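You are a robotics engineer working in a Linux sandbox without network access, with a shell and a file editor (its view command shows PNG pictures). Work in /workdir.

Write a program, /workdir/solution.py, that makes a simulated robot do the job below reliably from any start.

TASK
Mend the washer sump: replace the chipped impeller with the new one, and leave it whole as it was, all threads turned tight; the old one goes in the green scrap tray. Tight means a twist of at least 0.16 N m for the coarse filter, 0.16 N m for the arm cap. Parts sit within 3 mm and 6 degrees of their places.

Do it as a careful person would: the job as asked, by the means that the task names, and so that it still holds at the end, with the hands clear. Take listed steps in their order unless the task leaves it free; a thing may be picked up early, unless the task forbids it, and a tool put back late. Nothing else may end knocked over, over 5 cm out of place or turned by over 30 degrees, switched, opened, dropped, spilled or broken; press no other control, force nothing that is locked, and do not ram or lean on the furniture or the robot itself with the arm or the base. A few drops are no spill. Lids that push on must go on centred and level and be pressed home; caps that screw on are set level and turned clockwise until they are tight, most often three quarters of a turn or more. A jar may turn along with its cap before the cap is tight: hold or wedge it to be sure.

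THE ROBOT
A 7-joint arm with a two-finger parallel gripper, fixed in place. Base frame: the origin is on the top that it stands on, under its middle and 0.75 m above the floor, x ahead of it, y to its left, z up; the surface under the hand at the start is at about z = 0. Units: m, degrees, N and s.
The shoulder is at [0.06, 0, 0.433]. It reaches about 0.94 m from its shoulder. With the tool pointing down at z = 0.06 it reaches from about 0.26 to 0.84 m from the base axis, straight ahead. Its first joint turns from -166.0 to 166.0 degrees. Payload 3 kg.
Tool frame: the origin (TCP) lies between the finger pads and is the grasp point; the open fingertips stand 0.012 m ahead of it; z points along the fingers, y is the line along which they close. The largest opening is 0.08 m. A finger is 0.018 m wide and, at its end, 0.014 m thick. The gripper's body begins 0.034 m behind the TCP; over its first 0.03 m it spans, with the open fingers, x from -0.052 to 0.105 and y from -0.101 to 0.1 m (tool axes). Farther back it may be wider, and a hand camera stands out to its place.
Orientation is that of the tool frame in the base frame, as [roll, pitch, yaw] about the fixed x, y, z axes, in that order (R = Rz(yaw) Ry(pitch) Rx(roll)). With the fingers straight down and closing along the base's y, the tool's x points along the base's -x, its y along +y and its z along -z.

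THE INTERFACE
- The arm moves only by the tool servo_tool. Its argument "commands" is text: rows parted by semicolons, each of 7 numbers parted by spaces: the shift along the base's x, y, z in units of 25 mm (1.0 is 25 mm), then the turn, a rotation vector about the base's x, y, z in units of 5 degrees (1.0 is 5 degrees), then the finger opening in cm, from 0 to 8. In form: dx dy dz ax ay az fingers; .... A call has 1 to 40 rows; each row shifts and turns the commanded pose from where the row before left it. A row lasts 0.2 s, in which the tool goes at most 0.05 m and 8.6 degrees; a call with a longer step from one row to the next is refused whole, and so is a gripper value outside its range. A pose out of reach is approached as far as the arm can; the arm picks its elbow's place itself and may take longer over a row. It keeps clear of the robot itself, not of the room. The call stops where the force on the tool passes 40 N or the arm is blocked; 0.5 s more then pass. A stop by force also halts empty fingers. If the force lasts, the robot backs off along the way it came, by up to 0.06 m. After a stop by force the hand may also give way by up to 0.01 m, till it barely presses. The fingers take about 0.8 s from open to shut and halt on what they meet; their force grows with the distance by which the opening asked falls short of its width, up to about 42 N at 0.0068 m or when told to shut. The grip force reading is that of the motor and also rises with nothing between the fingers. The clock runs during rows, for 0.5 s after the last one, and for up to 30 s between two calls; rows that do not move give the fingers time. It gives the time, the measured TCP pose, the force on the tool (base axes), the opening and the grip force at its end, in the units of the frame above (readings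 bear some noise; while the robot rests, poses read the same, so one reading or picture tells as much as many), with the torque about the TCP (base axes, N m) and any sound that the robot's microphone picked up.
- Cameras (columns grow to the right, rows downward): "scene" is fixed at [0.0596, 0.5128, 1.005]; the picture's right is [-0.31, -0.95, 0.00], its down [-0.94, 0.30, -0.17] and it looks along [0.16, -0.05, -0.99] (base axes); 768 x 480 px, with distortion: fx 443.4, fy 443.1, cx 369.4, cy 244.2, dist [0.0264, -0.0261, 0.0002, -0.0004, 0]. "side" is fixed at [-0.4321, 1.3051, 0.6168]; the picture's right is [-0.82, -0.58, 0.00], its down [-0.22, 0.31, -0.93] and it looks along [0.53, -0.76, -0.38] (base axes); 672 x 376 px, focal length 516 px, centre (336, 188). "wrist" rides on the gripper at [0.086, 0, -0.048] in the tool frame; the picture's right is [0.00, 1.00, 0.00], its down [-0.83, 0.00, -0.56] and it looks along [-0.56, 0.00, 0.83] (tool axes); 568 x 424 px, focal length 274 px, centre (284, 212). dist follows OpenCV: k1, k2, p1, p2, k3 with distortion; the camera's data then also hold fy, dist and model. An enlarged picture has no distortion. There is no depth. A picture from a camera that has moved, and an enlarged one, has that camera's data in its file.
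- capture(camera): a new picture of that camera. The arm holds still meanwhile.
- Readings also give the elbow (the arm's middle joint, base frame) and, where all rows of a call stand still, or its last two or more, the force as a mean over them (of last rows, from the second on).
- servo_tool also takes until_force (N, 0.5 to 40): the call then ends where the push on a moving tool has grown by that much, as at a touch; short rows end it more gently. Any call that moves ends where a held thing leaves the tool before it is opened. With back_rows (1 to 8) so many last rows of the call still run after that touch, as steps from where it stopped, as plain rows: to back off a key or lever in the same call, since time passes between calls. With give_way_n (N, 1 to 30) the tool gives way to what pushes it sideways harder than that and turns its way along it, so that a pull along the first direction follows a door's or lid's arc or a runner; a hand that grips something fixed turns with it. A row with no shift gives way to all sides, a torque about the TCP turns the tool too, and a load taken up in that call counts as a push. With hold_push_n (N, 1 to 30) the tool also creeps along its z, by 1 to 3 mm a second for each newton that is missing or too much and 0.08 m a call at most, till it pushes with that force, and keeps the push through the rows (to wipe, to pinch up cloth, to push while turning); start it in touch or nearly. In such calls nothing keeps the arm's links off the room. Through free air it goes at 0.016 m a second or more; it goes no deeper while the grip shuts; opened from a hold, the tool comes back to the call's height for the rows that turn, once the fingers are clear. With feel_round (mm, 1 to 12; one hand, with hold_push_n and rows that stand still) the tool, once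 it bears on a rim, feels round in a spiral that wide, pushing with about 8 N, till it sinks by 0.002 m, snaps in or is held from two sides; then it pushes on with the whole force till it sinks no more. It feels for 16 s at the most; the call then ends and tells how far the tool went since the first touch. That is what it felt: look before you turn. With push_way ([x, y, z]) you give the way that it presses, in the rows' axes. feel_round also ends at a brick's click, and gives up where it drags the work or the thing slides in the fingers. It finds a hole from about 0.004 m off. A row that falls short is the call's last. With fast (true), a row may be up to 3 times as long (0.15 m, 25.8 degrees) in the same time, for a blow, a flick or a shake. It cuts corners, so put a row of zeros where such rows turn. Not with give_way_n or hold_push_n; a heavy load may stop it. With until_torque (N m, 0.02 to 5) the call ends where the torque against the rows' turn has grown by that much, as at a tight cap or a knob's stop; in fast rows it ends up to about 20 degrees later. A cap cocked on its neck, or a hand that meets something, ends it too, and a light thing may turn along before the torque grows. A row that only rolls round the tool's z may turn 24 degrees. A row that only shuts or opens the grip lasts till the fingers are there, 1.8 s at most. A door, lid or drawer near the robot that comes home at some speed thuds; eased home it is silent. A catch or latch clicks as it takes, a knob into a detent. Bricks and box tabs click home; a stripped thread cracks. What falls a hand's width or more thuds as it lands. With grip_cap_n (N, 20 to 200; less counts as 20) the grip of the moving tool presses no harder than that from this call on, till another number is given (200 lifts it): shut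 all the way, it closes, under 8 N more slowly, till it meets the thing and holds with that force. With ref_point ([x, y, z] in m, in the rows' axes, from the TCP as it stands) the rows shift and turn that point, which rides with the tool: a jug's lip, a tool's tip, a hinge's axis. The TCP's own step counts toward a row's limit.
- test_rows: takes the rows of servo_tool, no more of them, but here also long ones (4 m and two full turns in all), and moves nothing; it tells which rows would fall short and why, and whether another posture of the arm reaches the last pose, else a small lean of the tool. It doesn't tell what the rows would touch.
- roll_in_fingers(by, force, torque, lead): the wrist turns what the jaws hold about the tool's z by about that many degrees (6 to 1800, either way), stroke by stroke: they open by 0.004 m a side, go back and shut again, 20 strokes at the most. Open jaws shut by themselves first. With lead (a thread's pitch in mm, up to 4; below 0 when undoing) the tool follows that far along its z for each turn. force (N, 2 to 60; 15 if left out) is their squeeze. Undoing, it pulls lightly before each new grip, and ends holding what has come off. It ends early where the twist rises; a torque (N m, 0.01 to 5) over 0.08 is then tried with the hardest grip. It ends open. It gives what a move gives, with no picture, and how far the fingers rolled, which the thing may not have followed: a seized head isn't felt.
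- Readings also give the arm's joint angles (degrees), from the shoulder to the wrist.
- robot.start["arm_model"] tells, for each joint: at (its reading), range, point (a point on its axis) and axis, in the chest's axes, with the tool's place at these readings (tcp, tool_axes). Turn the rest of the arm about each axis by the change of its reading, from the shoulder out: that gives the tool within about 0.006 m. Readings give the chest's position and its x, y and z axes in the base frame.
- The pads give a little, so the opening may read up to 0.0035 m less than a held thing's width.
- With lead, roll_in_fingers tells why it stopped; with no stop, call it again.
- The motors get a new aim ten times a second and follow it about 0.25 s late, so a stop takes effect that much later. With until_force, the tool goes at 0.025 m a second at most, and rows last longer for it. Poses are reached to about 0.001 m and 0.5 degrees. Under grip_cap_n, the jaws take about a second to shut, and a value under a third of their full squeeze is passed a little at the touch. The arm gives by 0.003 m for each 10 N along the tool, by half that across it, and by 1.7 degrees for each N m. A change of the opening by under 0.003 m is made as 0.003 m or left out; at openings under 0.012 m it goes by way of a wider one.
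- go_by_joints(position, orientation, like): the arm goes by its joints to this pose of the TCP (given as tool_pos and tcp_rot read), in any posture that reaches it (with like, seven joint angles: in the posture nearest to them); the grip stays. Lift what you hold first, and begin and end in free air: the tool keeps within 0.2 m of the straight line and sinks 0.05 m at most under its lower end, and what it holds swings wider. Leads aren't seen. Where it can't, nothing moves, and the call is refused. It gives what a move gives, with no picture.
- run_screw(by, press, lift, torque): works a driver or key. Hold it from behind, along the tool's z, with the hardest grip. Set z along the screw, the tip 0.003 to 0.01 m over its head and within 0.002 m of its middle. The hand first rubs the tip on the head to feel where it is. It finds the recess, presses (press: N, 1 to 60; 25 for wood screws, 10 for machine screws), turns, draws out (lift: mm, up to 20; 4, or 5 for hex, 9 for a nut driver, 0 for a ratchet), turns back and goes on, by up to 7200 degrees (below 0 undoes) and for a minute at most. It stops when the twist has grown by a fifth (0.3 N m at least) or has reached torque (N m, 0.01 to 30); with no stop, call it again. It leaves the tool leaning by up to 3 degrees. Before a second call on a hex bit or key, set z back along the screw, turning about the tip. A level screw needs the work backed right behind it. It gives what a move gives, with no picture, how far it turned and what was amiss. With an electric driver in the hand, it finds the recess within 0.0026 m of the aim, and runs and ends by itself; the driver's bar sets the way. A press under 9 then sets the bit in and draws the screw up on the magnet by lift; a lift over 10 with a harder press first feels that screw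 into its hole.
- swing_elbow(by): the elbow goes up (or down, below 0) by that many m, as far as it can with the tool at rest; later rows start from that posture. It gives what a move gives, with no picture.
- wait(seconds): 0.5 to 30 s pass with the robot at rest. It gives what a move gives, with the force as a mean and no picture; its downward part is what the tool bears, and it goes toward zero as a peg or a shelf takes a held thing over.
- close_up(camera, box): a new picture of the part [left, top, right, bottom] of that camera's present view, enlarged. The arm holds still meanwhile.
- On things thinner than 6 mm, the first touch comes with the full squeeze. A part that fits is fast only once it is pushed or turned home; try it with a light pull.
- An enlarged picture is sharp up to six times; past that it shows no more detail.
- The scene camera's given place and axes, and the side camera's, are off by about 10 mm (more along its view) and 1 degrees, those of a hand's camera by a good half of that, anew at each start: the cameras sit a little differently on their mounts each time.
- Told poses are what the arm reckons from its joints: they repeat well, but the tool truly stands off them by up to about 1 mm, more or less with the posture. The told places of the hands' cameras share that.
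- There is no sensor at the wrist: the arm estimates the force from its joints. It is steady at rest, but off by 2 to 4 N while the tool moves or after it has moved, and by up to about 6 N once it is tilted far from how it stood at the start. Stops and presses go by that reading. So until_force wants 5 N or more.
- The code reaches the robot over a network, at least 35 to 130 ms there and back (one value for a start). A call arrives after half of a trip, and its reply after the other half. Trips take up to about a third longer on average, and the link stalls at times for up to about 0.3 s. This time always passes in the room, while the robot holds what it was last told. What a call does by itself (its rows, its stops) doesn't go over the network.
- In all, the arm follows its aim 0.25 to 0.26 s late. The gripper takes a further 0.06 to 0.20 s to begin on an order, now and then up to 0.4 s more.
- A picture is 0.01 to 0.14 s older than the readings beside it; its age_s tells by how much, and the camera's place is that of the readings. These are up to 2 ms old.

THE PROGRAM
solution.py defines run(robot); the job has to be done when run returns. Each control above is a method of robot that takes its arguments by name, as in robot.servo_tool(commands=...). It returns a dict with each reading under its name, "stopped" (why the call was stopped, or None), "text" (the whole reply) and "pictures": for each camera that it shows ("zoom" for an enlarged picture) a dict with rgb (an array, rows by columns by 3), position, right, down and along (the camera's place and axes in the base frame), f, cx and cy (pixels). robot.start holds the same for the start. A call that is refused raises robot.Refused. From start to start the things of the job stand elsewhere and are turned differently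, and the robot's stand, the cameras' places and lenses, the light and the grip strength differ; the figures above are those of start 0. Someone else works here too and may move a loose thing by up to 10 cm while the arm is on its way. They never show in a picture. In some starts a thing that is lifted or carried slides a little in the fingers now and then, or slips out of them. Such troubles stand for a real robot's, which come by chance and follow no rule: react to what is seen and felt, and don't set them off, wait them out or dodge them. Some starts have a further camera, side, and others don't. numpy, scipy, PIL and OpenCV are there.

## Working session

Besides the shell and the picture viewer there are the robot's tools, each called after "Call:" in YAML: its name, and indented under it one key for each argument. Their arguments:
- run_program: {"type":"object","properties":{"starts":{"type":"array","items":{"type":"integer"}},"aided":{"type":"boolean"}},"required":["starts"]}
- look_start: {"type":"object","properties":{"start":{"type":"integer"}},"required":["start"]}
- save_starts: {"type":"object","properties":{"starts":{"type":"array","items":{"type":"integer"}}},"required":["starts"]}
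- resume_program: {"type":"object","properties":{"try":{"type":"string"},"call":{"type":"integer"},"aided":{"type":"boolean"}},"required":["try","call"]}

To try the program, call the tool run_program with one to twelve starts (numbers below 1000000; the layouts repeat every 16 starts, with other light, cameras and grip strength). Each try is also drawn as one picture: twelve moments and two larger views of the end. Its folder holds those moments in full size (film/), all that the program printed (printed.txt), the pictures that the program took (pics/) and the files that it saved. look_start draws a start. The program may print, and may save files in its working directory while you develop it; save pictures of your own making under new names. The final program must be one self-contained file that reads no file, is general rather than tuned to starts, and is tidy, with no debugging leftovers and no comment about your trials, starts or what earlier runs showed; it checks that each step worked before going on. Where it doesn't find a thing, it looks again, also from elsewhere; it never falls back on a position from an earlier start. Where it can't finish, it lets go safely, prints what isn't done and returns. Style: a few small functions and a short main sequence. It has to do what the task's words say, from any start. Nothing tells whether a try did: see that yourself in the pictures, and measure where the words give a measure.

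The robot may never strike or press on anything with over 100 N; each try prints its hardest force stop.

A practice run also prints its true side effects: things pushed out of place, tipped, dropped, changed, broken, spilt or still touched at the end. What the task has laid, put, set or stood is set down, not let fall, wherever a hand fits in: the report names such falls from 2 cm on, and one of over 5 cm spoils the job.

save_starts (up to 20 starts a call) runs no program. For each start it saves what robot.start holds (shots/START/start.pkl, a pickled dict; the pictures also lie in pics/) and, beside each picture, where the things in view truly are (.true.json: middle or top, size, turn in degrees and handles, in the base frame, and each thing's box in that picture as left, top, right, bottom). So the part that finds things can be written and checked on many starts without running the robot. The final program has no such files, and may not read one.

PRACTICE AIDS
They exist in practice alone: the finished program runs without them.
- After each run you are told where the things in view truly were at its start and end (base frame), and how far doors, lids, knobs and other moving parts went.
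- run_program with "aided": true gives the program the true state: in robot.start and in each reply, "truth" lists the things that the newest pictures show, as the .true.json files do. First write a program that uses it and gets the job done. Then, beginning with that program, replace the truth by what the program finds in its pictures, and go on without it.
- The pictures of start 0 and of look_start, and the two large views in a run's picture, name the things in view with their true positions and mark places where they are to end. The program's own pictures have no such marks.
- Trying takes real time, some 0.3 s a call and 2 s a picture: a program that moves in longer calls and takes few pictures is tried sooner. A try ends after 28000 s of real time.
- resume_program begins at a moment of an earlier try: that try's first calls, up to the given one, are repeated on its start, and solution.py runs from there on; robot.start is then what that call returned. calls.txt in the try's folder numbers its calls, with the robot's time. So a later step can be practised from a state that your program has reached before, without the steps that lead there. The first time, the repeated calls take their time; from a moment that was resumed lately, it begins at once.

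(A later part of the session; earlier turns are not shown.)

```bash
cd /workdir/dev && cat p5_arm.py p6_job.py
```

```text
# ---------------------------------------------------------------- the arm

SHOULDER_HEIGHT = 0.433
ALOFT = 0.38    # at this height the tool is clear of everything, however it swings
STROKE = 150    # degrees; longer strokes on a thread bring the wrist near its limit and the elbow out of line


class Trouble(Exception):
    """A step did not work."""


def opening_for(width):
    """The mm between the open fingers for a thing of this width."""
    return min(width + 18, 80)


def above(frame, mm):
    return shift(z=mm * MM) @ frame


def raised(frame, height):
    return shift(z=max(height - frame[2, 3], 0)) @ frame


def strides(poses):
    """The shifts in mm and the rotation vectors in degrees from each pose to the next."""
    poses = np.array(poses)
    turns = Rotation.from_matrix(poses[1:, :3, :3] @ poses[:-1, :3, :3].swapaxes(1, 2))
    return np.diff(poses[:, :3, 3], axis=0) / MM, turns.as_rotvec(degrees=True)


def efforts(poses, step):
    """How many rows each move from one pose to the next is worth, at so many mm for a row."""
    shifts, turns = strides(poses)
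    return np.maximum(np.linalg.norm(shifts * (1, 1, 1.5), axis=1) / step, np.linalg.norm(turns, axis=1) / 7.5)


class Arm:
    """Moves the tool on from where it was last measured. A part in the fingers rides along."""

    def __init__(self, robot):
        self.robot = robot
        self.shoulder = np.array(robot.start["arm_model"]["point"][0]) * (1, 1, 0)
        self.correction = np.eye(4)     # the hand camera's true pose in its told frame
        self.opening = 80               # mm
        self.load = None                # the part in the fingers,
        self.in_hand = None             # and its pose in the tool's frame
        self.shunned = []               # poses that did not work
        self.note(robot.start)
        self.eye = carried(inverse(self.tool), np.array(robot.start["pictures"]["wrist"]["position"]))[0]

    def ask(self, control, **arguments):
        try:
            return getattr(self.robot, control)(**arguments)
        except self.robot.Refused as refusal:
            raise Trouble(f"the robot refused: {refusal}") from refusal

    def note(self, reply):
        self.tool = pose(reply["tool_pos"], Rotation.from_euler("xyz", reply["tcp_rot"], degrees=True).as_matrix())
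        self.joints, self.stop = reply["joint angles"], reply["stopped"] or ""
        self.width, self.weight = reply["gripper_width"] / MM, -reply["ft_force"][2]
        if self.load:
            self.load.frame = self.tool @ self.in_hand
            if self.width < 4 or "left the tool" in self.stop:
                part, self.load, part.loose = self.load, None, True
                raise Trouble(f"the {part.name} slipped out of the fingers")

    def hand(self):
        return hand(self.width, self.tool)

    def skin(self, opening):
        """Points on the hand and its load, in the tool's frame."""
        return np.vstack([hand_skin(opening)] + ([self.load.at(self.in_hand).skin()] if self.load else []))

    def roll(self, frame):
        """About what the last joint reads at a pose."""
        wrist = carried(frame, -0.2 * UP)[0] - self.shoulder
        return wrap(heading(wrist) - heading(frame[:, 1]) + 90, -225)

    def reaches(self, frame):
        flange = carried(frame, -0.207 * UP)[0] - self.shoulder
        wrist = flange - 0.088 * unit(np.cross(frame[:3, 2], np.cross(flange * (1, 1, 0), frame[:3, 2])))
        return (0.255 < np.linalg.norm(wrist - SHOULDER_HEIGHT * UP) < 0.69 and -190 < self.roll(frame) < 105
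                and all(efforts([frame, other], 5)[0] > 1.9 for other in self.shunned))

    def rows(self, poses):
        shifts, turns = strides([self.tool, *poses])
        return [" ".join(f"{x:.4f}" for x in (*row, self.opening / 10)) for row in np.c_[shifts / 25, turns / 5]]

    def can_follow(self, poses):
        rows = self.rows(poses[::-1][::len(poses) // 40 + 1][::-1])
        return "would fall short" not in self.ask("test_rows", commands=";".join(rows))

    def follow(self, poses, **options):
        rows = self.rows(poses)
        for first in range(0, len(rows), 40):
            self.note(self.ask("servo_tool", commands=";".join(rows[first:first + 40]), **options))
            if self.stop:
                break
        if not options and (self.stop or apart(self.tool, poses[-1]) > 6 * MM):
            raise Trouble(f"the arm did not arrive ({self.stop or 'out of reach'})")

    def route(self, goal, shares, spin=0.0):
        """Poses on the way round the shoulder to a goal, with so much of the turn made about the vertical."""
        here, there = self.tool[:3, 3] - self.shoulder, goal[:3, 3] - self.shoulder
        swing = wrap(heading(there) - heading(here))
        there = turn("z", -swing)[:3, :3] @ there
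        rest = Rotation.from_matrix((inverse(turn("z", spin) @ self.tool) @ goal)[:3, :3]).as_rotvec(degrees=True)
        return np.array([pose(self.shoulder + turn("z", share * swing)[:3, :3] @ (here + share * (there - here)),
                              (turn("z", share * spin) @ self.tool @ nudge([0, 0, 0, *share * rest]))[:3, :3])
                         for share in shares])

    def go(self, goal, step=30, **options):
        count = int(efforts([self.tool, goal], step)[0]) + 1
        self.follow(self.route(goal, np.linspace(0, 1, count + 1)[1:]), **options)

    def jump(self, goal):
        """Go by the joints, to the plainest posture for a pose."""
        like = [float(heading(goal[:3, 3] - self.shoulder)), 10, 0, 150, 0, 20, float(self.roll(goal))]
        angles = Rotation.from_matrix(goal[:3, :3]).as_euler("xyz", degrees=True).tolist()
        self.note(self.ask("go_by_joints", position=goal[:3, 3].tolist(), orientation=angles, like=like))
        if self.stop:
            raise Trouble(f"the arm did not arrive ({self.stop})")

    def path(self, goal, relief, opening):
        """Poses that lead to a goal, or as near above it as there is room, over what is on the way."""
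        swing = wrap(heading(goal[:3, 3] - self.shoulder) - heading(self.tool[:3, 3] - self.shoulder))
        spin = swing + wrap(self.roll(self.tool), self.joints[6] - 180) - self.roll(goal)
        shares = np.linspace(0, 1, 90)
        poses = self.route(goal, shares, spin)
        clear = poses[:, 2, 3] + relief.lack(carried(poses, self.skin(opening)), 20) + 15 * MM
        clear = clear if self.load else clear.clip(min=0.1)
        run = shares * (np.hypot(*(goal - self.tool)[:2, 3]) + np.radians(abs(spin)) * 0.05)
        poses[:, 2, 3] = np.maximum(poses[:, 2, 3], (clear - 1.5 * np.abs(run - run[:, None])).max(1))
        effort = np.r_[0, efforts(poses, 32).cumsum()]
        marks = np.interp(np.linspace(0, effort[-1], int(effort[-1]) + 2), effort, shares)
        path = self.route(goal, marks, spin)
        path[:, 2, 3] = np.interp(marks, shares, poses[:, 2, 3])
        return path

    def travel(self, goal, relief, opening=None):
        """Follow the path to a goal; where the arm can't, go by the joints high above the bench."""
        path = self.path(goal, relief, opening or self.width)
        if not self.can_follow([*path, goal]):
            self.shunned.append(goal)
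            self.go(raised(self.tool, ALOFT))
            self.jump(raised(goal, ALOFT))
            path = self.path(goal, relief, opening or self.width)
            if not self.can_follow([*path, goal]):
                raise Trouble("a pose is out of reach")
            self.shunned.pop()
        if apart(path[0], self.tool) > 2 * MM:
            self.go(path[0])
        self.opening = opening or self.opening
        self.follow([*path[1:], path[-1], path[-1]])

    def rise(self, height):
        """Go straight up to a height, or as far as the arm can."""
        with suppress(Trouble):
            self.go(raised(self.tool, height))

    def lower(self, goal, force, beyond=0):
        """Go down to a pose, and so many mm beyond, or till it touches. Gives the mm by which it stays above."""
        drop = (self.tool[2, 3] - goal[2, 3]) / MM
        heights = [*np.arange(drop, 8, -4), *np.arange(min(drop, 8), -beyond, -2), -beyond]
        self.follow([above(goal, height) for height in heights], until_force=force)
        return (self.tool[2, 3] - goal[2, 3]) / MM

    def press(self, force):
        self.follow([above(self.tool, -depth) for depth in range(1, 21)], until_force=force)

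    def pull(self, mm):
        """Try to rise by so many mm. Gives the mm that the tool rose and the N that it bears more than before."""
        start, weight = self.tool, self.weight
        self.follow([above(start, min(mm, height)) for height in (5, 10, 10, 10)], until_force=25)
        return (self.tool - start)[2, 3] / MM, self.weight - weight

    def fingers(self, opening):
        self.opening = opening
        self.follow([self.tool] * 2)

    def release(self):
        self.load = None
        self.fingers(opening_for(self.width))

    def wind(self, roll):
        """Turn the upright tool on the spot, till the last joint reads about this much."""
        by = self.roll(self.tool) - roll
        yaws = heading(self.tool[:, 0]) + np.linspace(0, by, int(abs(by) / 7.5) + 2)[1:]
        self.follow([shift(*self.tool[:3, 3]) @ downward(yaw) for yaw in yaws])

    def screw(self, part, degrees, **options):
        """Roll a part on its thread by up to about so many degrees. Gives how far the fingers rolled."""
        way, rolled = np.sign(degrees), 0
        self.fingers(opening_for(part.width))
        for _ in range(int(abs(degrees) / STROKE) + 1):
            self.wind(-30 - way * STROKE / 2)
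            reply = self.ask("roll_in_fingers", by=way * STROKE, lead=way * part.pitch, force=25, **options)
            self.note(reply)
            rolled += reply["fingers rolled"]
            if self.stop:
                break
        return rolled

    def straighten(self):
        """Bring the elbow back over the line from the shoulder to the hand, if it has wandered."""
        if abs(self.joints[2]) > 35:
            with suppress(Trouble):
                self.jump(self.tool)

    def look(self, camera="wrist"):
        picture = Picture.of(self.ask("capture", camera=camera)["pictures"][camera])
        return replace(picture, camera=picture.camera @ self.correction) if camera == "wrist" else picture

    def close_up(self, camera, corner, size):
        """An enlarged part of a camera's view; its upper left corner and its size are shares of the whole."""
        whole = np.shape(self.robot.start["pictures"][camera]["rgb"])[1::-1]
        box = (np.array([corner, np.add(corner, size)]) * whole).astype(int)
        return Picture.of(self.ask("close_up", camera=camera, box=box.ravel().tolist())["pictures"]["zoom"])


# ---------------------------------------------------------------- knowing where things are

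CALIBRATION_VIEWS = [shift(0, v, z) @ downward(yaw, lean) for v, z, yaw, lean in (
    (-0.02, 0.26, -90, 0), (-0.02, 0.2, -130, 0), (-0.02, 0.2, -45, 0), (-0.08, 0.2, -90, 20))]


class Bench:
    """The arm and all that is known of the things round it."""

    def __init__(self, robot):
        self.arm, self.parts = Arm(robot), kit()
        self.board, *self.clutter = (thing.at(None) for thing in (BOARD, LEAFLET, TOWEL))
        self.sump, self.tray = SUMP.at(None), TRAY.at(None)
        self.cap, self.sieve = self.parts[0], self.parts[5]
        self.seated = self.parts[:-1]
        self.site = None                # the sump's pose at the start

    def things(self, *but):
        return [thing for thing in (STAND, self.board, *self.clutter, self.sump, self.tray, *self.parts)
                if thing.frame is not None and thing not in but]

    def lying(self):
        """The parts that lie about."""
        return [part for part in self.parts if part.frame is not None and part not in (self.arm.load, *self.seated)]

    def others(self, *but):
        return [thing for thing in self.things(*but) if not thing.loose] + [self.arm.hand()]

    def relief(self, *but):
        return Relief(self.things(*but), self.site[2, 3])

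    def seat(self, part):
        return self.sump.frame @ shift(*np.multiply(part.seat, MM))

    def height_on_seat(self, part):
        """By how many mm a part stands above its seat; infinite if it isn't upright over it."""
        offset = inverse(self.seat(part)) @ part.frame
        yaw = heading(offset[:, 0])
        turned = abs(yaw - nearest_like(part, yaw)) if part.symmetry in (1, 2) else 0
        return offset[2, 3] / MM if np.hypot(*offset[:2, 3]) < 2.5 * MM and max(tilt(offset), turned) < 4 else np.inf

    def look_from(self, tool):
        self.arm.travel(tool, self.relief(), 80)
        if tool[2, 3] > 0.19:
            self.arm.straighten()
        return self.arm.look()

    def view(self, place, height, swing=-90, covers=()):
        """A tool pose from which the hand camera sees a place well, past the things that might cover it."""
        def drawbacks(tool):
            sight = place + np.linspace(0.02, 0.15, 30)[:, None] * unit(carried(tool, self.arm.eye) - place)
            return not self.arm.reaches(tool), any(cover.distance(sight).min() < 10 * MM for cover in covers)

        return min((shift(*place + height * UP) @ downward(heading(self.site[:, 0]) + swing + more)
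                    @ shift(x=max(0.0, 0.62 * height - 0.056)) for more in (0, 30, -30, 60, -60, 90, -90, 180)),
                   key=drawbacks)

    def set_site(self, frame, height):
        self.site = shift(z=height - frame[2, 3]) @ level(frame)
        for thing in (self.board, *self.clutter, self.sump):
            thing.frame = self.site
        for part in self.seated:
            part.frame = self.seat(part)

    def glimpses(self):
        """Pictures that may show the sump, from the hand and in parts of the scene, with the arm swung about."""
        arm, start = self.arm, self.arm.tool
        for swing in (0, 35, -35, 70, -70):
            arm.rise(start[2, 3])
            arm.go(shift(*arm.shoulder) @ turn("z", swing) @ shift(*-arm.shoulder) @ start)
            yield arm.look()
            for corner in product((0.25, 0, 0.5), repeat=2):
                yield arm.close_up("scene", corner, 0.5)

    def calibrate(self, glimpse):
        """Find the hand camera's true pose, and the sump's, from several pictures of the sieve."""
        self.set_site(glimpse.frame, 0)
        self.arm.travel(self.view(carried(glimpse.frame, glimpse.places).mean(0), 0.26), self.relief())
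        views = [sieve_view(self.arm.close_up("wrist", (0.2, 0.15), 0.6))]
        for tool in CALIBRATION_VIEWS:
            if views[-1]:
                self.set_site(views[-1].frame, 0)
                views.append(sieve_view(self.look_from(self.site @ tool)))
        if not all(views):
            return False
        correction, sieve, misfit = calibrate(views[1:])
        if misfit < 0.6:
            self.arm.correction = correction
            self.set_site(sieve, sieve[2, 3] - self.sieve.seat[2] * MM)
< truncated lines 313-374 >
...f.view(thing.frame[:3, 3] * (1, 1, 0), 0.24, swing) for swing in (-90, 30)] + views
        for view in filter(self.arm.reaches, views):
            yield self.look_from(view)
        yield self.arm.look("scene")

    def recognise(self, picture, thing):
        """A thing's pose in a close picture, or None. Unless it plainly stands where supposed, it is sought."""
        found = self.refine(picture, thing, CLEAR_FIT) if tilt(thing.frame) < 6 else None
        if found is not None:
            return found
        found = self.seek(picture, thing)
        return None if found is None else self.refine(picture, thing.at(found))

    def close_in(self, thing, guess):
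        """Follow up a guess from close by. Gives the thing's pose once a look bears out the guess before it."""
        height, swing = thing.seen_from
        for more in (0, 30, -30):
            if guess is None:
                break
            thing.frame, thing.loose = guess, True
            view = self.view(thing.middle()[:3, 3], height, swing + more, self.things(thing))
            guess = self.recognise(self.look_from(view), thing)
            if guess is not None and apart(thing.at(guess).middle(), thing.middle()) < 9 * MM:
                return guess
        return None

    def locate(self, thing):
        """Find a thing, from further off and elsewhere if need be, and measure it from close by."""
        last, guesses = thing.frame, (self.seek(picture, thing) for picture in self.vantages(thing))
        for guess in chain([] if thing.loose else [last], guesses):
            found = None
            with suppress(Trouble):
                found = self.close_in(thing, guess)
            thing.frame, thing.loose = last if found is None else found, found is None
            if found is not None:
                return True
        raise Trouble(f"the {thing.name} was not found")

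    def look_round(self, place):
        """Make sure that the parts near a place still lie where they did."""
        near = [part for part in self.lying() if part.distance(place[None]) < 0.17]
        if near:
            picture = self.look_from(self.view(np.mean([part.frame[:3, 3] for part in near], axis=0), 0.19))
            for part in [part for part in near if self.refine(picture, part) is None]:
                self.locate(part)

    def look_at_load(self):
        """Measure how the part lies in the fingers. It is known to be there, so a fainter outline will do."""
        arm, part = self.arm, self.arm.load
        frame = self.measure(arm.look(), part, (7, 1.5, 7, 0, 0, 3 * (part.symmetry > 0)), arm.tool, 0.65 * GOOD_FIT)
        if frame is None or apart(frame, part.frame) > 0.02:
            return False
        part.frame, arm.in_hand = frame, inverse(arm.tool) @ frame
        return True


# ---------------------------------------------------------------- taking and setting down

MAX_LEAN = 45
HEAVY = 9       # N, more than any part weighs
SEATED = 3      # mm by which a part may seem to stand off its seat


def choose_hold(bench, part):
    """The best hold on a loose part that the arm reaches and for which there is room."""
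    arm, relief = bench.arm, bench.relief(part)
    choices = []
    for cost, grip, width in holds(part):
        tool = part.frame @ grip
        leaning = 180 - tilt(tool)
        if leaning <= MAX_LEAN and abs(tool[2, 1]) < 0.6 and arm.reaches(tool):
            skin = carried(tool, hand_skin(opening_for(width)))
            if relief.lack(skin, 2) < 0:
                yaw = abs(wrap(heading(tool[:, 1]) + 90 - heading(bench.site[:, 0]) - part.swing))
                choices.append((cost + 0.1 * leaning + 0.03 * yaw + 8 * (relief.lack(skin, 12) > 0), grip, width))
    for _, grip, width in sorted(choices, key=lambda choice: choice[0]):
        if hand(width + 4, part.frame @ grip).distance(part.skin()).min() > 0:
            return grip, width
    raise Trouble(f"there is no room to take the {part.name}")


def grasp(bench, part, grip, width):
    """Come down on a part and close the fingers on it."""
    arm, tool = bench.arm, part.frame @ grip
    arm.travel(tool, bench.relief(), opening_for(width))
    arm.shunned.append(tool)
    if arm.lower(tool, 12) > 3:
        raise Trouble(f"the fingers met something on the way to the {part.name}")
    arm.fingers(0)
    if abs(arm.width - width) > 5:
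        arm.fingers(opening_for(width))
        raise Trouble(f"the fingers did not close on the {part.name}")


def is_fast(arm):
    """Whether what the fingers hold withstands a light pull."""
    risen, weight = arm.pull(2.2)
    return risen < 0.7 and weight > 3.5


def take(bench, part):
    """Take a part that has just been seen, undoing its thread if it is on one, and lift it a little."""
    arm, height = bench.arm, bench.height_on_seat(part)
    on_seat = height < part.thread + SEATED
    if on_seat:
        yaw = heading((inverse(bench.sump.frame) @ part.frame)[:, 0]) if part.symmetry else 0
        part.frame = above(bench.seat(part), height * (height > SEATED)) @ turn("z", yaw)
        grip, width = turn("z", -nearest_like(part, yaw)) @ part.grip(), part.width
    else:
        grip, width = choose_hold(bench, part)
    grasp(bench, part, grip, width)
    if on_seat and part.thread and (height < part.thread - 2 or is_fast(arm)):
        arm.screw(part, -360 * part.thread / part.pitch - 720)
        arm.fingers(0)
    arm.load, arm.in_hand = part, inverse(grip)
    risen, weight = arm.pull(10)
    if risen < 8 or weight > HEAVY:
        arm.press(HEAVY + 3)
        arm.release()
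        raise Trouble(f"the {part.name} is stuck")
    arm.shunned.pop()
    bench.seated = [other for other in bench.seated if other is not part]


def standing(bench, part, places, room):
    """Tool poses that set the held part on level ground at these places, as upright as it can be,
    with so many mm free round it and with room for the hand."""
    arm, relief = bench.arm, bench.relief(part)
    fingers, body = hand_skin(opening_for(arm.width)), part.at(arm.in_hand).skin()

    def badness(lean):
        gap = np.subtract(*(carried(downward(0, lean), points)[:, 2].min() for points in (body, fingers)))
        return tilt(downward(0, lean) @ arm.in_hand) + 3 * max(gap / MM, 0)

    lean = min(range(-MAX_LEAN, MAX_LEAN + 1), key=badness)
    for place, more in product(places, (0, 30, -30, 60, -60, 90, -90, 135, 180)):
        tool = downward(heading(bench.site[:, 0]) + part.swing + more, lean)
        tool = shift(*place - part.at(tool @ arm.in_hand).middle()[:3, 3]) @ tool
        points, hand_points = carried(tool, body), carried(tool, fingers)
        ground = relief.under(0.8 * points + 0.2 * place).min()
        free = relief.under(points, room).max() < min(ground, bench.site[2, 3] + 0.02) + MM
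        if free and arm.reaches(above(tool, 130)) and arm.reaches(tool):
            rise = ground - min(points[:, 2].min(), hand_points[:, 2].min())
            if relief.lack(hand_points, 6) < rise + 0.1 * MM:
                yield shift(z=rise) @ tool


def set_down(bench, part, tool):
    """Lower the held part until it touches. Only if that is at about the expected height, let go of it."""
    arm = bench.arm
    arm.travel(tool, bench.relief(part))
    before, seen = arm.in_hand, bench.look_at_load()
    tool, slack = shift(z=(tool @ before)[2, 3] - (tool @ arm.in_hand)[2, 3]) @ tool, 6 if seen else 25
    if arm.lower(tool, 7, beyond=slack + 4) > slack or not arm.stop:
        return False
    part.loose = not seen or tilt(part.frame) > 5
    part.frame = part.frame if part.loose else level(part.frame)
    arm.release()
    return True


def park(bench, part):
    """Set the held part down at its resting place, or at the nearest free one."""
    grid = np.array(list(product(range(-380, 331, 10), range(-380, 101, 10))))
    grid = grid[np.argsort(np.linalg.norm(grid - part.rest, axis=1))]
    places = carried(bench.site, np.c_[grid, 0 * grid[:, 0]] * MM)
    for _ in range(3):
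        tools = chain(standing(bench, part, places[:150], 30), standing(bench, part, places, 16))
        tool = next(tools, None)
        if tool is None:
            break
        if set_down(bench, part, tool):
            return
        places = places[np.linalg.norm((places - part.middle()[:3, 3])[:, :2], axis=1) > 0.09]
    raise Trouble(f"there is no place for the {part.name}")


def let_go(bench):
    """Set down whatever is held, at a free place or else where it is, and rise with open fingers."""
    arm = bench.arm
    with suppress(Trouble):
        if arm.load:
            park(bench, arm.load)
    with suppress(Trouble):
        if arm.load:
            arm.load.loose = True
            arm.lower(shift(z=-arm.tool[2, 3]) @ arm.tool, 7)
        if arm.opening == 0:
            arm.release()
    arm.rise(0.22)
    arm.straighten()


# ---------------------------------------------------------------- fitting

OFFSETS = [(0, 0), (0, 0)] + [(reach * np.cos(angle), reach * np.sin(angle))
                              for reach in (1.2, 2.2) for angle in np.arange(5) * 0.8 * np.pi + reach]


def press_home(arm, part):
    """Press a push fit onto its seat. Gives whether it then withstands a light pull."""
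    arm.press(part.push)
    home = is_fast(arm)
    arm.press(part.push)
    return home


def insert(bench, part):
    """Lower the held part onto its seat, or onto the start of its thread, and open the fingers."""
    arm, seat = bench.arm, bench.seat(part)
    yaw = heading(part.grip()[:, 1]) - heading(inverse(arm.in_hand)[:, 1])
    seat = seat @ turn("z", nearest_like(part, wrap(yaw)))
    arm.travel(above(seat, part.entry) @ inverse(arm.in_hand), bench.relief(part))
    for attempt, offset in enumerate(OFFSETS):
        if attempt in (0, 1, 7) and not bench.look_at_load():
            raise Trouble(f"the {part.name} was not seen in the fingers")
        tool = shift(*np.multiply(offset, MM)) @ seat @ inverse(arm.in_hand)
        arm.go(above(tool, part.entry + 4), step=20)
        arm.lower(above(tool, max(part.entry - 6, part.thread + 2)), 12)
        if not arm.stop:
            arm.lower(above(tool, part.thread), 12, beyond=6)
        gap = (arm.tool[2, 3] - tool[2, 3]) / MM - part.thread - 0.1 * attempt
        if (gap < 3 and press_home(arm, part)) if part.push else gap < 1.7:
            arm.release()
            return
        arm.go(raised(arm.tool, tool[2, 3] + (part.entry + 6) * MM), step=20)
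    raise Trouble(f"the {part.name} did not go in")


def tighten(bench, part):
    """Screw down the part between the open fingers until the twist rises, then give it a firm last turn."""
    arm, opening = bench.arm, opening_for(part.width)
    arm.go(above(bench.seat(part), part.thread + 0.5) @ part.grip())
    rolled = arm.screw(part, 360 * part.thread / part.pitch + 330, torque=0.25)
    risen = "rose to the torque" in arm.stop
    arm.fingers(opening)
    if not risen or part.thread - rolled * part.pitch / 360 > 2:
        raise Trouble(f"the {part.name} did not screw down")
    arm.fingers(0)
    arm.follow([arm.tool @ turn("z", angle) for angle in range(3, 37, 3)], until_torque=0.5)
    arm.fingers(opening)
    part.frame = bench.seat(part)


def mount(bench, part):
    """Bring a part that has just been seen to its seat and fasten it. One that lies askew is only stood upright."""
    part.fitted, upright = False, tilt(part.frame) < 6
    take(bench, part)
    if not upright or tilt(bench.arm.in_hand @ part.grip()) > 12:
        park(bench, part)
        return
    insert(bench, part)
    if part.thread:
        tighten(bench, part)
    part.fitted = True


def is_seated(bench, part):
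    """Whether a part is seen on its seat, from above the sump or else from close by."""
    frame = bench.measure(bench.survey(), part, (3, 3, 4, 0, 0, {2: 12, 6: 30}.get(part.symmetry, 0)))
    if frame is None or not abs(bench.height_on_seat(part.at(frame))) < SEATED:
        bench.locate(part)
    else:
        part.frame = frame
    return abs(bench.height_on_seat(part)) < SEATED


# ---------------------------------------------------------------- the steps of the job

def find(bench, part):
    if part in bench.seated:
        is_seated(bench, part)
    else:
        bench.locate(part)


def take_off(bench, part):
    bench.look_round(carried(bench.site, np.array([*part.rest, 0]) * MM)[0])
    find(bench, part)
    take(bench, part)
    park(bench, part)
    return True


def in_tray(bench, part):
    x, y, _ = carried(inverse(bench.tray.frame), part.middle()[:3, 3])[0]
    return bench.tray.solids[-1].distance(np.array([[x, y, 0.01]]))[0] < 0


def scrap(bench, part):
    """Whether a part is seen in the tray. If it isn't, it is taken there."""
    bench.locate(bench.tray)
    find(bench, part)
    if in_tray(bench, part):
        return True
    take(bench, part)
    tool = next(standing(bench, part, [bench.tray.frame[:3, 3]], 4), None)
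    if tool is None or not set_down(bench, part, tool):
        raise Trouble(f"the {part.name} could not be set in the tray")
    return False


def put_on(bench, part):
    """Fit a part, and give whether it is then seen on its seat."""
    bench.locate(part)
    if not part.fitted or bench.height_on_seat(part) > SEATED:
        mount(bench, part)
    if part.fitted and is_seated(bench, part):
        bench.seated.append(part)
    return part in bench.seated


def take_stock(bench, everything):
    """Look again at the sump, and if asked for all that lies about."""
    with suppress(Trouble):
        bench.survey()
    if everything:
        for thing in (bench.tray, *bench.lying()):
            with suppress(Trouble):
                bench.locate(thing)


def persist(bench, step, *things):
    """Try a step until it reports success, letting go safely after each mishap."""
    for attempt in range(10):
        try:
            if attempt and bench.site is not None:
                take_stock(bench, everything=attempt in (3, 6))
            if step(bench, *things):
                return True
        except (Trouble, np.linalg.LinAlgError, cv2.error) as trouble:
            print("Trying again:", trouble)
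            let_go(bench)
    return False


def run(robot):
    bench = Bench(robot)
    *covering, old, new = bench.parts
    steps = [("find the sump", Bench.find_sump)]
    steps += [(f"find the {thing.name}", Bench.locate, thing) for thing in (bench.tray, new)]
    steps += [(f"take off the {part.name}", take_off, part) for part in covering]
    steps += [(f"put the {old.name} in the tray", scrap, old)]
    steps += [(f"fit the {part.name}", put_on, part) for part in (new, *reversed(covering))]
    steps += [(f"see that the {old.name} is still in the tray", scrap, old)]
    while steps and persist(bench, *steps[0][1:]):
        steps.pop(0)
    let_go(bench)
    print("Not done: " + "; ".join(step[0] for step in steps) if steps else "The sump is mended.")
```

```bash
cd /workdir/dev && sed -n 85,160p p6_job.py; cat drop2.py fake.py probe.py; cat lg.sh
```

```text
                views.append(sieve_view(self.look_from(self.site @ tool)))
        if not all(views):
            return False
        correction, sieve, misfit = calibrate(views[1:])
        if misfit < 0.6:
            self.arm.correction = correction
            self.set_site(sieve, sieve[2, 3] - self.sieve.seat[2] * MM)
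        return misfit < 0.6

    def find_sump(self):
        return any(map(self.calibrate, filter(None, map(sieve_view, self.glimpses()))))

    def sump_seen(self, picture):
        """The sump's pose by the dots of the sieve while that is on it, else by its own edges; or None."""
        if self.sieve in self.seated:
            view = sieve_view(picture)
            return view and level(view.frame)
        frame = self.measure(picture, self.sump, (8, 8, 0, 0, 0, 3))
        if frame is None:
            shifts = range(-100, 101, 25)
            guesses = [self.sump.at(self.sump.frame @ shift(u * MM, v * MM) @ turn("z", yaw))
                       for u, v, yaw in product(shifts, shifts, (-30, -15, 0, 15, 30))]
            fits = [slide_onto(picture, guess, [], np.array((15, 15, 0, 0, 0, 9)), guess.frame) for guess in guesses]
            frame = self.measure(picture, max(fits, key=lambda found: found.quality).thing, (4, 4, 0, 0, 0, 2))
        return frame

    def survey(self):
        """Look at the sump from above and bring its pose, and that of the parts on it, up to date."""
        for height, swing in ((0.2, -90), (0.3, -60), (0.2, -90), (0.26, -120)):
            picture = self.look_from(self.sump.frame @ shift(0, -0.02, height) @ downward(swing))
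            frame = self.sump_seen(picture)
            if frame is not None:
                frame[2, 3] = self.site[2, 3]
                change, far = frame @ inverse(self.sump.frame), apart(frame, self.sump.frame) > 0.02
                for thing in (self.sump, *self.seated):
                    thing.frame = change @ thing.frame
                if not far:
                    return picture
        raise Trouble("the sump was not seen")

    def measure(self, picture, thing, spread, about=None, least=GOOD_FIT):
        """A thing's pose near its supposed one, or None if the picture doesn't show it there."""
        if thing.name == self.sieve.name:
            view = sieve_view(picture)
            return view and view.frame
        others = [other for other in self.others() if other.name != thing.name]
        found = fit(picture, thing, others, spread, about)
        return found.thing.frame if found.quality > least else None

    def refine(self, picture, thing, least=GOOD_FIT):
        """A thing's pose if the picture shows it near where it is supposed to be, else None."""
        leaning, spin = 5 * (tilt(thing.frame) > 6), 5 * (thing.symmetry > 0)
        guess = thing if leaning else thing.at(level(thing.frame))
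        return self.measure(picture, guess, (7, 7, 2 + leaning, leaning, leaning, spin), least=least)

    def seek(self, picture, thing):
        """A thing's pose anywhere in a picture, or None."""
        if thing is self.sieve:
            return self.measure(picture, thing, None)
        likely = [thing.frame] * (thing.frame is not None) + ([self.seat(thing)] if thing in self.parts else [])
        decoys = [part for part in self.lying() if part.colour and part is not thing and not part.loose] + self.clutter
        return search(picture, thing, self.others(thing), self.relief(thing, *decoys), likely, decoys)

    def vantages(self, thing):
        """Pictures of the place where a thing was last, then of the whole bench."""
        places = [(-0.17, -0.09), (-0.2, -0.3), (0.05, -0.2), (-0.3, 0.05), (0.25, 0), (0, 0.03), (-0.42, -0.25)]
        views = [self.view(carried(self.site, np.array([u, v, 0]))[0], 0.26) for u, v in places]
        if thing.frame is not None:
            views = [self.view(thing.frame[:3, 3] * (1, 1, 0), 0.24, swing) for swing in (-90, 30)] + views
        for view in filter(self.arm.reaches, views):
            yield self.look_from(view)
        yield self.arm.look("scene")

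    def recognise(self, picture, thing):
        """A thing's pose in a close picture, or None. Unless it plainly stands where supposed, it is sought."""
        found = self.refine(picture, thing, CLEAR_FIT) if tilt(thing.frame) < 6 else None


_RNG = {}
def _hook(robot, name, k):
    b = _S['bench']
    if not _RNG:
        _RNG.update(r=np.random.default_rng(int(robot.start['pictures']['wrist']['rgb'].sum()) + DROP_SEED), seen=set())
    if name != 'servo_tool' or not b.arm.load or len(k) > 1: return k
    part = b.arm.load; key = part.name, b.parts[-2].frame is not None and apart(b.parts[-2].frame, b.tray.frame) < .05
    if key in _RNG['seen']: return k
    _RNG['seen'].add(key)
    if _RNG['r'].random() > DROP_P.get(part.name, DROP_P['']): return k
    rows = np.array([r.split() for r in k['commands'].split(';')], float); want = _RNG['r'].uniform(5, 45) / 25; out = []
    for r in rows:
        d = np.linalg.norm(r[:3]); s = min(1, want / max(d, 1e-6)); out.append(' '.join('%.3f' % x for x in r[:6] * s) + ' 0'); want -= d
        if want <= 0: break
    w = min(b.arm.width / 10 + .8, 8)
    res = robot.r.servo_tool(commands=';'.join(out + ['0 0 0 0 0 0 %.2f' % w] * 3)); _S['n'] += 1
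    log('DROPPED', part.name, 'tool', np.round(carried(inverse(b.site), np.array(res['tool_pos']))[0] / MM))
    return dict(commands='0 0 1.2 0 0 0 %.2f;0 0 0.4 0 0 0 %.2f;0 0 0 0 0 0 0;0 0 0 0 0 0 0' % (w, w))
DROP_SEED, DROP_P = 1, {'': .25, 'arm cap': .4, 'chipped impeller': .6, 'pump cover': .5, 'flat sieve': .4}


_FR = {}
def _fake(step):
    def g(bench, part):
        if not _FR: _FR.update(r=np.random.default_rng(int(bench.arm.robot.start['pictures']['scene']['rgb'].sum())), seen=set())
        r = _FR['r']
        if (step, part.name) not in _FR['seen'] and r.random() < .22:
            pool = [p for p in bench.lying() if not p.loose and 'chipped' not in p.name]
            p = part if part in pool and r.random() < .7 else pool[r.integers(len(pool))]
            for _ in range(50):
                a, d = r.uniform(0, 6.28), r.uniform(.04, .1); f = shift(d * np.cos(a), d * np.sin(a)) @ p.frame @ turn('z', r.uniform(-40, 40))
                if abs(bench.relief(p).lack(p.at(f).skin(), 6)) < .003: log('MOVED (belief)', p.name, _six(p.frame), _six(f)); p.frame = f; break
        _FR['seen'].add((step, part.name))
        return step(bench, part)
    return g
take_off, put_on = _fake(take_off), _fake(put_on)


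# ================================================================ development probe
import pickle, time, traceback, builtins
_LOG = open('log.txt', 'w'); _DATA = open('data.pkl', 'wb'); _S = {'t': 0, 'n': 0, 'bench': None, 'depth': 0, 'truth': {}, 'pic': -1, 'held': set()}
def log(*a): builtins.print('%6.1f c%-3d' % (_S['t'], _S['n']), '  ' * _S['depth'], *a, file=_LOG, flush=True)
def print(*a): log('PRINT', *a); builtins.print('%.0f' % _S['t'], *a)
def _six(T):
    if T is None or not np.ndim(T): return str(T)
    b = _S['bench']; T = inverse(b.site) @ T if b and b.site is not None else T
    return '(%.1f %.1f %.1f y%.1f t%.1f)' % (*T[:3, 3] / MM, heading(T[:, 1]) - 90, tilt(T))
def _fmt(x):
    if isinstance(x, Fit): return 'q%.2f n%d ' % (x.quality, 0 if x.pixels is None else len(x.pixels)) + _six(x.thing.frame)
    if isinstance(x, SieveView): return 'n%d ' % len(x.pixels) + _six(x.frame)
    if isinstance(x, Thing): return x.name + _six(x.frame)
    if isinstance(x, np.ndarray) and x.shape == (4, 4): return _six(x)
    if isinstance(x, (float, np.floating)): return '%.2f' % x
    if isinstance(x, (tuple, list)): return '[' + ' '.join(map(_fmt, x[:6])) + ']'
    if isinstance(x, (Bench, Arm, Relief, Picture)): return ''
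    return str(x)[:60].replace('\n', '')
def _trace(owner, name, before=True, args=True):
    f = owner[name] if isinstance(owner, dict) else getattr(owner, name)
    def g(*a, **k):
        what = name + ' ' + (' '.join(filter(None, map(_fmt, a))) if args is True else ' '.join(_fmt(a[i]) for i in args)); t = time.process_time()
        if before: log('>', what); _S['depth'] += 1
        try: r = f(*a, **k)
        finally: _S['depth'] -= before
        t = time.process_time() - t
        log('<' if before else '=', name if before else what, '->', _fmt(r), '[%.1fs]' % t if t > 1 else '', _S['bench'].arm.stop[:50] if name in ('lower', 'screw', 'press') else '', 'z %.1f' % (_S['bench'].arm.tool[2, 3] / MM) if name in ('press', 'pull') else '')
        return r
    owner.__setitem__(name, g) if isinstance(owner, dict) else setattr(owner, name, g)
for _n in ('take_off', 'scrap', 'put_on', 'insert', 'tighten', 'park', 'let_go', 'is_seated', 'take'): _trace(globals(), _n)
for _n in ('choose_hold', 'set_down'): _trace(globals(), _n, False)
_search0 = search
for _n in ('fit', 'search'): _trace(globals(), _n, False, (1,))
_trace(globals(), 'sieve_view', False, ()); _trace(globals(), 'calibrate', False, ())
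_trace(Bench, 'locate'); _trace(Bench, 'look_round', True, ()); _trace(Arm, 'lower', False); _trace(Arm, 'screw', False); _trace(Arm, 'pull', False); _trace(Arm, 'press', False); _trace(Arm, 'jump', False)
_search = search
def search(picture, thing, *a, **k):
    global fit
    keep, fit = fit, _fit
    try: return _search(picture, thing, *a, **k)
    finally: fit = keep
_fit = [c.cell_contents for c in fit.__closure__ if callable(c.cell_contents)][0]
_lal = Bench.look_at_load
def _look_at_load(self):
    before = self.arm.in_hand; r = _lal(self); d = self.arm.in_hand @ inverse(before)
    log('in hand', r, np.round((self.arm.in_hand - before)[:3, 3] / MM, 1), np.round(Rotation.from_matrix(d[:3, :3]).as_rotvec(degrees=True), 1)); return r
Bench.look_at_load = _look_at_load
_init = Bench.__init__
def _binit(self, robot): _S['bench'] = self; _init(self, robot)
Bench.__init__ = _binit
class _Robot:
    def __init__(self, robot): self.r, self.start, self.Refused = robot, robot.start, robot.Refused
    def __getattr__(self, name):
        def call(**k):
            k = _hook(self, name, k)
            r = getattr(self.r, name)(**k); _S['n'] += 1; _S['t'] = r.get('t', _S['t']); b = _S['bench']
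            if b.arm.load: _S['held'].add(b.arm.load.name)
            if name == 'test_rows' and 'would fall short' in r: log('SHORT', r['would fall short'])
            sound = [l for l in r['text'].splitlines() if 'sound' in l and 'none' not in l]
            if sound: log('SOUND', sound)
            if name == 'roll_in_fingers': log('ROLL', r['fingers rolled'], r['joint angles'], r['tool_pos'], r['tcp_rot'], r['ft_torque'][2])
            if r['stopped'] and not ('until_force' in k and 'changed by as much' in r['stopped']) or name == 'go_by_joints': log('STOP', name, r['stopped'], r.get('joint angles'))
            if name == 'capture':
                _S['pic'] += 1; pic = r['pictures'][k['camera']]; e = {a: v for a, v in pic.items() if a != 'rgb'}
                e.update(png=cv2.imencode('.png', pic['rgb'])[1], cam=k['camera'], tool=b.arm.tool, width=b.arm.width, corr=b.arm.correction, site=b.site, truth=r.get('truth'), seated=[p.name for p in b.seated],
                         frames={t.name: (t.frame, t.loose) for t in (b.sump, b.tray, *b.parts)}, load=b.arm.load and b.arm.load.name, t=_S['t'])
                pickle.dump(e, _DATA); _DATA.flush(); log('PIC', _S['pic'], k['camera'], _six(b.arm.tool), b.arm.joints)
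                for t in [t for t in r.get('truth') or [] if 'yaw' in t and 'leaflet' not in t['name'] and 'board' not in t['name'] and 'green' not in t['name']]:
                    c = np.array(t.get('centre', t.get('top'))); old = _S['truth'].get(t['name']); _S['truth'][t['name']] = c, t['yaw'], _S['t']
                    if old is not None and np.linalg.norm(old[0] - c) > .008 and t['name'] not in _S['held'] and b.site is not None:
                        log('MOVED', t['name'], np.round(carried(inverse(b.site), old[0])[0] / MM), np.round(carried(inverse(b.site), c)[0] / MM), 'yaw %.0f' % wrap(old[1] - t['yaw']), 'last seen', old[2])
                    if not (b.arm.load and b.arm.load.name == t['name']): _S['held'].discard(t['name'])
                    if b.site is not None and (old is None or np.abs(old[0] - c).max() > .0015 or abs(wrap(old[1] - t['yaw'])) > 1.5):
                        log('   truth', t['name'], np.round(carried(inverse(b.site), c)[0] / MM, 1), 'yaw %.0f' % wrap(t['yaw'] - heading(b.site[:, 0])), 'tilt', t.get('tilt'))
            return r
        return call
def _hook(robot, name, k): return k
_run = run
def run(robot):
    try: _run(_Robot(robot))
    except Exception: log(traceback.format_exc()); raise
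    finally: log('cpu', time.process_time())
#!/bin/bash
# short digest of logs: lg.sh RUN
for f in /workdir/runs/$1*/log.txt; do echo "== $f"; awk '
/PRINT|DROPPED|SHORT|MOVED|Traceback|Error|SOUND|search|calibrate|cpu/ {print substr($0,1,150); next}
/STOP/ && !/go_by_joints None|come off its|rose to the torque|torque grew/ {print substr($0,1,170); next}
/in hand None/ {print; next}
/in hand True/ {s=$0; sub(/.*True \[/,"",s); split(s,a,/[] ]+/); m=0; k=0; for(i=1;k<3&&i<=5;i++){ if(a[i]!=""){k++; m+=a[i]*a[i]} } if (m>3.2) print substr($0,1,120); next}
/> insert/ {nm=$0; sub(/.*> insert /,"",nm); sub(/\(.*/,"",nm); ins=1; r=""; next}
ins && /= lower/ {s=$0; sub(/.*-> /,"",s); split(s,a," "); if (s ~ /stopped/) r=r " " a[1]; next}
/< insert/ {ins=0; out=out " | " substr(nm,1,6) r}
/= screw/ {s=$0; sub(/.*-> /,"",s); split(s,a," "); sc=sc " " a[1]}
END {print "INS" out; print "SCREW" sc}' $f | sed 's/   */  /g'; done
```

```bash
cd /workdir/dev && cat p1_geom.py p2_things.py
```

```text
"""Replace the chipped impeller of a washer sump and build the sump up again.

The hand camera is calibrated on the dot grid of the sieve. Things are found by fitting
their outlines to its pictures. Poses are 4 x 4 matrices in the base frame, in metres.
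"""
from contextlib import suppress
from dataclasses import dataclass, replace
from functools import cache, cached_property
from itertools import chain, product

import cv2
import numpy as np
from scipy.optimize import least_squares
from scipy.signal import correlate2d
from scipy.spatial import cKDTree
from scipy.spatial.transform import Rotation

MM = 0.001
UP = np.array([0.0, 0.0, 1.0])
inverse = np.linalg.inv


# ---------------------------------------------------------------- poses

def pose(place=(0, 0, 0), axes=np.eye(3)):
    result = np.eye(4)
    result[:3, :3], result[:3, 3] = axes, place
    return result


def shift(x=0.0, y=0.0, z=0.0):
    return pose((x, y, z))


def turn(axis, degrees):
    return pose(axes=Rotation.from_euler(axis, degrees, degrees=True).as_matrix())


def nudge(steps):
    """The pose, or stack of poses, for a shift and a rotation vector in degrees."""
    steps = np.asarray(steps, float)
    result = np.tile(np.eye(4), steps.shape[:-1] + (1, 1))
    result[..., :3, :3] = Rotation.from_rotvec(steps[..., 3:], degrees=True).as_matrix()
    result[..., :3, 3] = steps[..., :3]
    return result


def carried(frame, points):
    """Points given in a frame, or in each of a stack of frames, in the outer frame."""
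    return points @ frame[..., :3, :3].swapaxes(-1, -2) + frame[..., None, :3, 3]


def wrap(degrees, low=-180.0):
    return (degrees - low) % 360.0 + low


def heading(vector):
    return np.degrees(np.arctan2(vector[1], vector[0]))


def tilt(frame):
    return np.degrees(np.arccos(np.clip(frame[2, 2], -1, 1)))


def level(frame):
    """The pose with its tilt taken out."""
    return shift(*frame[:3, 3]) @ turn("z", heading(frame[:, 1]) - 90)


def apart(one, other):
    return np.linalg.norm(one[:3, 3] - other[:3, 3])


def unit(vectors):
    return vectors / (np.linalg.norm(vectors, axis=-1, keepdims=True) + 1e-12)


# ---------------------------------------------------------------- shapes

@dataclass
class Solid:
    """An upright prism, in mm: a rectangle of given half sides, grown by a radius."""
    radius: float
    low: float
    high: float
    at: tuple = (0, 0)
    half: tuple = (0, 0)
    taper: float = 0.0      # it narrows by this much for each mm along its x
    yaw: float = 0.0
    hollow: bool = False    # it is cut out of the solids listed before it

    @cached_property
    def frame(self):
        return turn("z", self.yaw) @ shift(self.at[0] * MM, self.at[1] * MM)

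    def distance(self, points):
        x, y, z = np.moveaxis(carried(inverse(self.frame), points) / MM, -1, 0)
        x, y = np.abs(x) - self.half[0], np.abs(y) + self.taper * np.abs(x) - self.half[1]
        side = np.hypot(x.clip(0), y.clip(0)) + np.maximum(x, y).clip(max=0) - self.radius
        return np.maximum(side, np.maximum(self.low - z, z - self.high)) * MM

    @cached_property
    def outline(self):
        """Evenly spaced points round its side at height zero, and the way on from each."""
        angle = np.radians(np.arange(0.5, 361))
        way = np.c_[np.cos(angle), np.sin(angle)]
        corners = self.radius * way + np.sign(way) * self.half
        run = np.r_[0, np.linalg.norm(np.diff(corners, axis=0), axis=1).cumsum()]
        marks = np.linspace(0, run[-1], int(np.clip(run[-1] / 2.5, 12, 160)), endpoint=False)
        x, y = (np.interp(marks, run, column) for column in corners.T)
        points = carried(self.frame, np.c_[x, y - np.sign(y) * self.taper * np.abs(x), 0 * x] * MM)
        return points, unit(np.roll(points, -1, 0) - np.roll(points, 1, 0))

    @cached_property
    def skin(self):
        """Points on its two faces."""
        ring = self.outline[0]
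        step = max(6 * MM, np.ptp(ring, axis=0).min() / 12)
        xs, ys = (np.arange(low, high, step) for low, high in zip(ring.min(0)[:2], ring.max(0)))
        face = np.array(list(product(xs, ys, [0.0])))
        face = np.vstack([ring, face[self.distance(face + self.low * MM * UP) < 0.01 * MM]])
        return np.vstack([face + self.low * MM * UP, face + self.high * MM * UP])

    def edges(self, eye):
        """Points and directions on its two rims, and on its flanks as seen from the eye."""
        ring, way = self.outline
        rims = [ring + self.low * MM * UP, ring + self.high * MM * UP]
        if self.hollow:
            return rims[int(eye[2] > self.low * MM)], way
        facing = (np.cross(way, UP) * (eye - ring)).sum(1)
        heights = np.arange(self.low + 1.5, self.high - 1, 2.5)[:, None] * MM * UP
        points, ways = rims, [way, way]
        for i in np.nonzero(facing * np.roll(facing, 1) < 0)[0]:
            points.append(ring[i - (abs(facing[i - 1]) < abs(facing[i]))] + heights)
            ways.append(0 * heights + UP)
        return np.vstack(points), np.vstack(ways)


@dataclass(eq=False)
class Thing:
    name: str
    solids: list
    colour: tuple = None
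    symmetry: int = 0       # how often in a turn it looks the same; 0 if it is round
    seen_from: tuple = (0.09, -90)      # height and swing of the tool for a close look
    frame: np.ndarray = None
    loose: bool = False     # it may have come to lie anyhow since it was last seen

    def at(self, frame):
        return replace(self, frame=frame)

    def distance(self, points):
        """How far points of the base frame lie outside it; negative inside."""
        local = carried(inverse(self.frame), points)
        result = np.full(points.shape[:-1], np.inf)
        for solid in self.solids:
            gap = solid.distance(local)
            result = np.maximum(result, -gap) if solid.hollow else np.minimum(result, gap)
        return result

    def skin(self):
        return carried(self.frame, np.vstack([s.skin for s in self.solids if not s.hollow]))

    def middle(self):
        ends = [end for solid in self.solids for end in (solid.low, solid.high)]
        return self.frame @ shift(z=(min(ends) + max(ends)) / 2 * MM)


# ---------------------------------------------------------------- the things of the job

@dataclass(eq=False)
class Part(Thing):
    """Its origin is under its foot. In the sump's frame x runs to the post and y to the leaflet."""
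    seat: tuple = None      # mm, in the sump's frame
    hold: tuple = None      # mm, the point that the fingers take
    width: float = 0.0      # mm between the fingers there
    swing: float = -90.0    # where the tool's x points when it is held,
    lean: float = 0.0       # and how far the tool leans
    entry: float = 0.0      # mm above its seat at which it first meets the sump
    thread: float = 0.0     # mm by which it screws down,
    pitch: float = 0.0      # and mm for each turn
    push: float = 0.0       # N with which it is pressed home, if it is a push fit
    rest: tuple = None      # mm, where it waits if there is room, in the sump's frame
    fitted: bool = False    # the last attempt to fit it ran to its end

    def grip(self):
        return shift(*np.multiply(self.hold, MM)) @ downward(self.swing, self.lean)


def downward(yaw, lean=0.0):
    return turn("z", yaw) @ turn("x", 180) @ turn("y", lean)


def nearest_like(part, yaw):
    """The nearest turn about its axis after which a part looks as before."""
    return round(yaw * part.symmetry / 360) * 360 / part.symmetry if part.symmetry else yaw


def box(low, high, half, at=(0, 0), **more):
    return Solid(0.01, low, high, at, half, **more)


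def bore(radius, low, high, at=(0, 0)):
    return Solid(radius, low, high, at, hollow=True)


POST, SOCKET, WELL = (76, 0), (4, -36), (-72, 0)
JETS = [bore(2, 12.5, 13.5, (side * (45 + 27 * i), side * 3 * (-1) ** i)) for i in range(4) for side in (1, -1)]
IMPELLER = [Solid(20, 0, 2.4), Solid(7.5, 2.4, 23.8)] + [box(2.4, 11.4, (19.5, 1.2), yaw=a) for a in (0, 60, 120)]
WHITE, BLACK = (190, 185, 178), (18, 18, 20)


def kit():
    """The parts in the order in which they come off, then the new impeller."""
    return [
        Part("arm cap", [Solid(15.6, 0.2, 11.7), Solid(15.6, 11.7, 17), bore(9.5, 0.2, 11)], (160, 35, 33),
             seat=(*POST, 116), hold=(0, 0, 14), width=32, entry=12, thread=8, pitch=3, rest=(-340, -270)),
        Part("spray arm", [Solid(23.9, 0.5, 16.7), Solid(8, 1.5, 13.5, half=(138.5, 8.5), taper=0.04),
                           bore(9.6, 0.5, 16.7)] + JETS, (120, 120, 123), symmetry=2, seen_from=(0.13, 0),
             seat=(*POST, 98), hold=(0, 0, 15), width=48, swing=0, entry=30, rest=(-200, -370)),
        Part("bearing ring", [Solid(19, 0.3, 26), bore(10.2, 0.3, 26)], WHITE,
             seat=(*POST, 72), hold=(0, 0, 23), width=38, entry=56, rest=(-270, -270)),
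        Part("coarse filter", [Solid(25.5, 57.8, 70.3), Solid(20.2, 2.2, 57.8), bore(16.7, 5, 70.3)], BLACK,
             seat=(*SOCKET, 24), hold=(0, 0, 72), width=52, entry=58, thread=4, pitch=4, rest=(-190, -270)),
        Part("fine filter", [Solid(29, 48.6, 56.8), Solid(24.2, 1.5, 48.6), bore(20.9, 3, 56.8)], (35, 55, 105),
             seat=(*SOCKET, 24), hold=(0, 0, 61), width=58, entry=48, rest=(-90, -270)),
        Part("flat sieve", [box(0, 4, (118.7, 79)), bore(24.5, 0, 4, SOCKET), bore(14.5, 0, 4, POST),
                            Solid(2, 4, 23.5, (0, 25), (27.5, 5))], symmetry=1, seen_from=(0.16, 0),
             seat=(0, 0, 68), hold=(0, 25, 21), width=14, swing=0, lean=8, entry=60, rest=(310, 90)),
        Part("pump cover", [Solid(29.45, 0.3, 23), Solid(10, 23, 37.5), bore(26.3, 0.3, 20), Solid(26.3, 20, 21)],
             (185, 148, 50), seat=(*WELL, 27), hold=(0, 0, 37), width=20, entry=8, push=32, rest=(-50, -150)),
        Part("chipped impeller", IMPELLER, (85, 52, 22), symmetry=6,
             seat=(*WELL, 21), hold=(0, 0, 25.5), width=15, entry=17, rest=(-250, -130)),
        Part("new impeller", IMPELLER, WHITE, symmetry=6,
             seat=(*WELL, 21), hold=(0, 0, 25.5), width=15, entry=17, rest=(-200, -130))]


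SUMP = Thing("sump", [
    Solid(12, 12, 75, half=(112.6, 72.3)), Solid(8, 20, 75, half=(112.8, 72.7), hollow=True),
    box(64, 68.2, (111.5, 5), (0, 75)), box(64, 68.2, (111.5, 5), (0, -75)),
    Solid(25.9, 20, 33.2, WELL), bore(22.3, 20, 33.2, WELL), Solid(3, 20, 37, WELL),
    Solid(28.6, 20, 30.5, SOCKET), bore(24.9, 20, 30.5, SOCKET),
    Solid(13.9, 20, 70.3, POST), Solid(9.15, 70.3, 126.4, POST)], symmetry=1)
TRAY = Thing("scrap tray", [Solid(12, 0, 22, half=(43, 33)), Solid(9, 4, 22, half=(43, 33), hollow=True)],
             (35, 100, 38), symmetry=2, seen_from=(0.14, -90))
BOARD = Thing("board", [box(0, 12, (380, 260), (0, 70))])
LEAFLET = Thing("leaflet", [box(12, 56 + 44 * i, (210, 97 - 11 * i), (0, 227 + 11 * i)) for i in range(6)])
TOWEL = Thing("towel", [box(0, 65, (125, 62), (-545, -82))])
STAND = Thing("robot's stand", [box(0, 100, (185, 200), (-15, 0))], frame=np.eye(4))
GRIPPER = [box(-115, -34, (23, 101)), box(-90, -45, (13, 30), (-42, 0)), box(-95, -51, (18, 20), (88, 0)),
           Solid(55, -160, -110), Solid(125, -260, -160)]


def hand(opening, frame=np.eye(4)):
    """The fingers, so many mm apart, and behind them the gripper's body, its camera and the wrist."""
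    fingers = [box(low, high, (9, reach), (0, side * (opening / 2 + start + reach)))
               for side in (1, -1) for low, high, start, reach in ((-12, 12, 0, 7), (-34, -12, 3, 12))]
    return Thing("hand", fingers + GRIPPER, frame=frame)


@cache
def hand_skin(opening):
    return hand(opening).skin()
```

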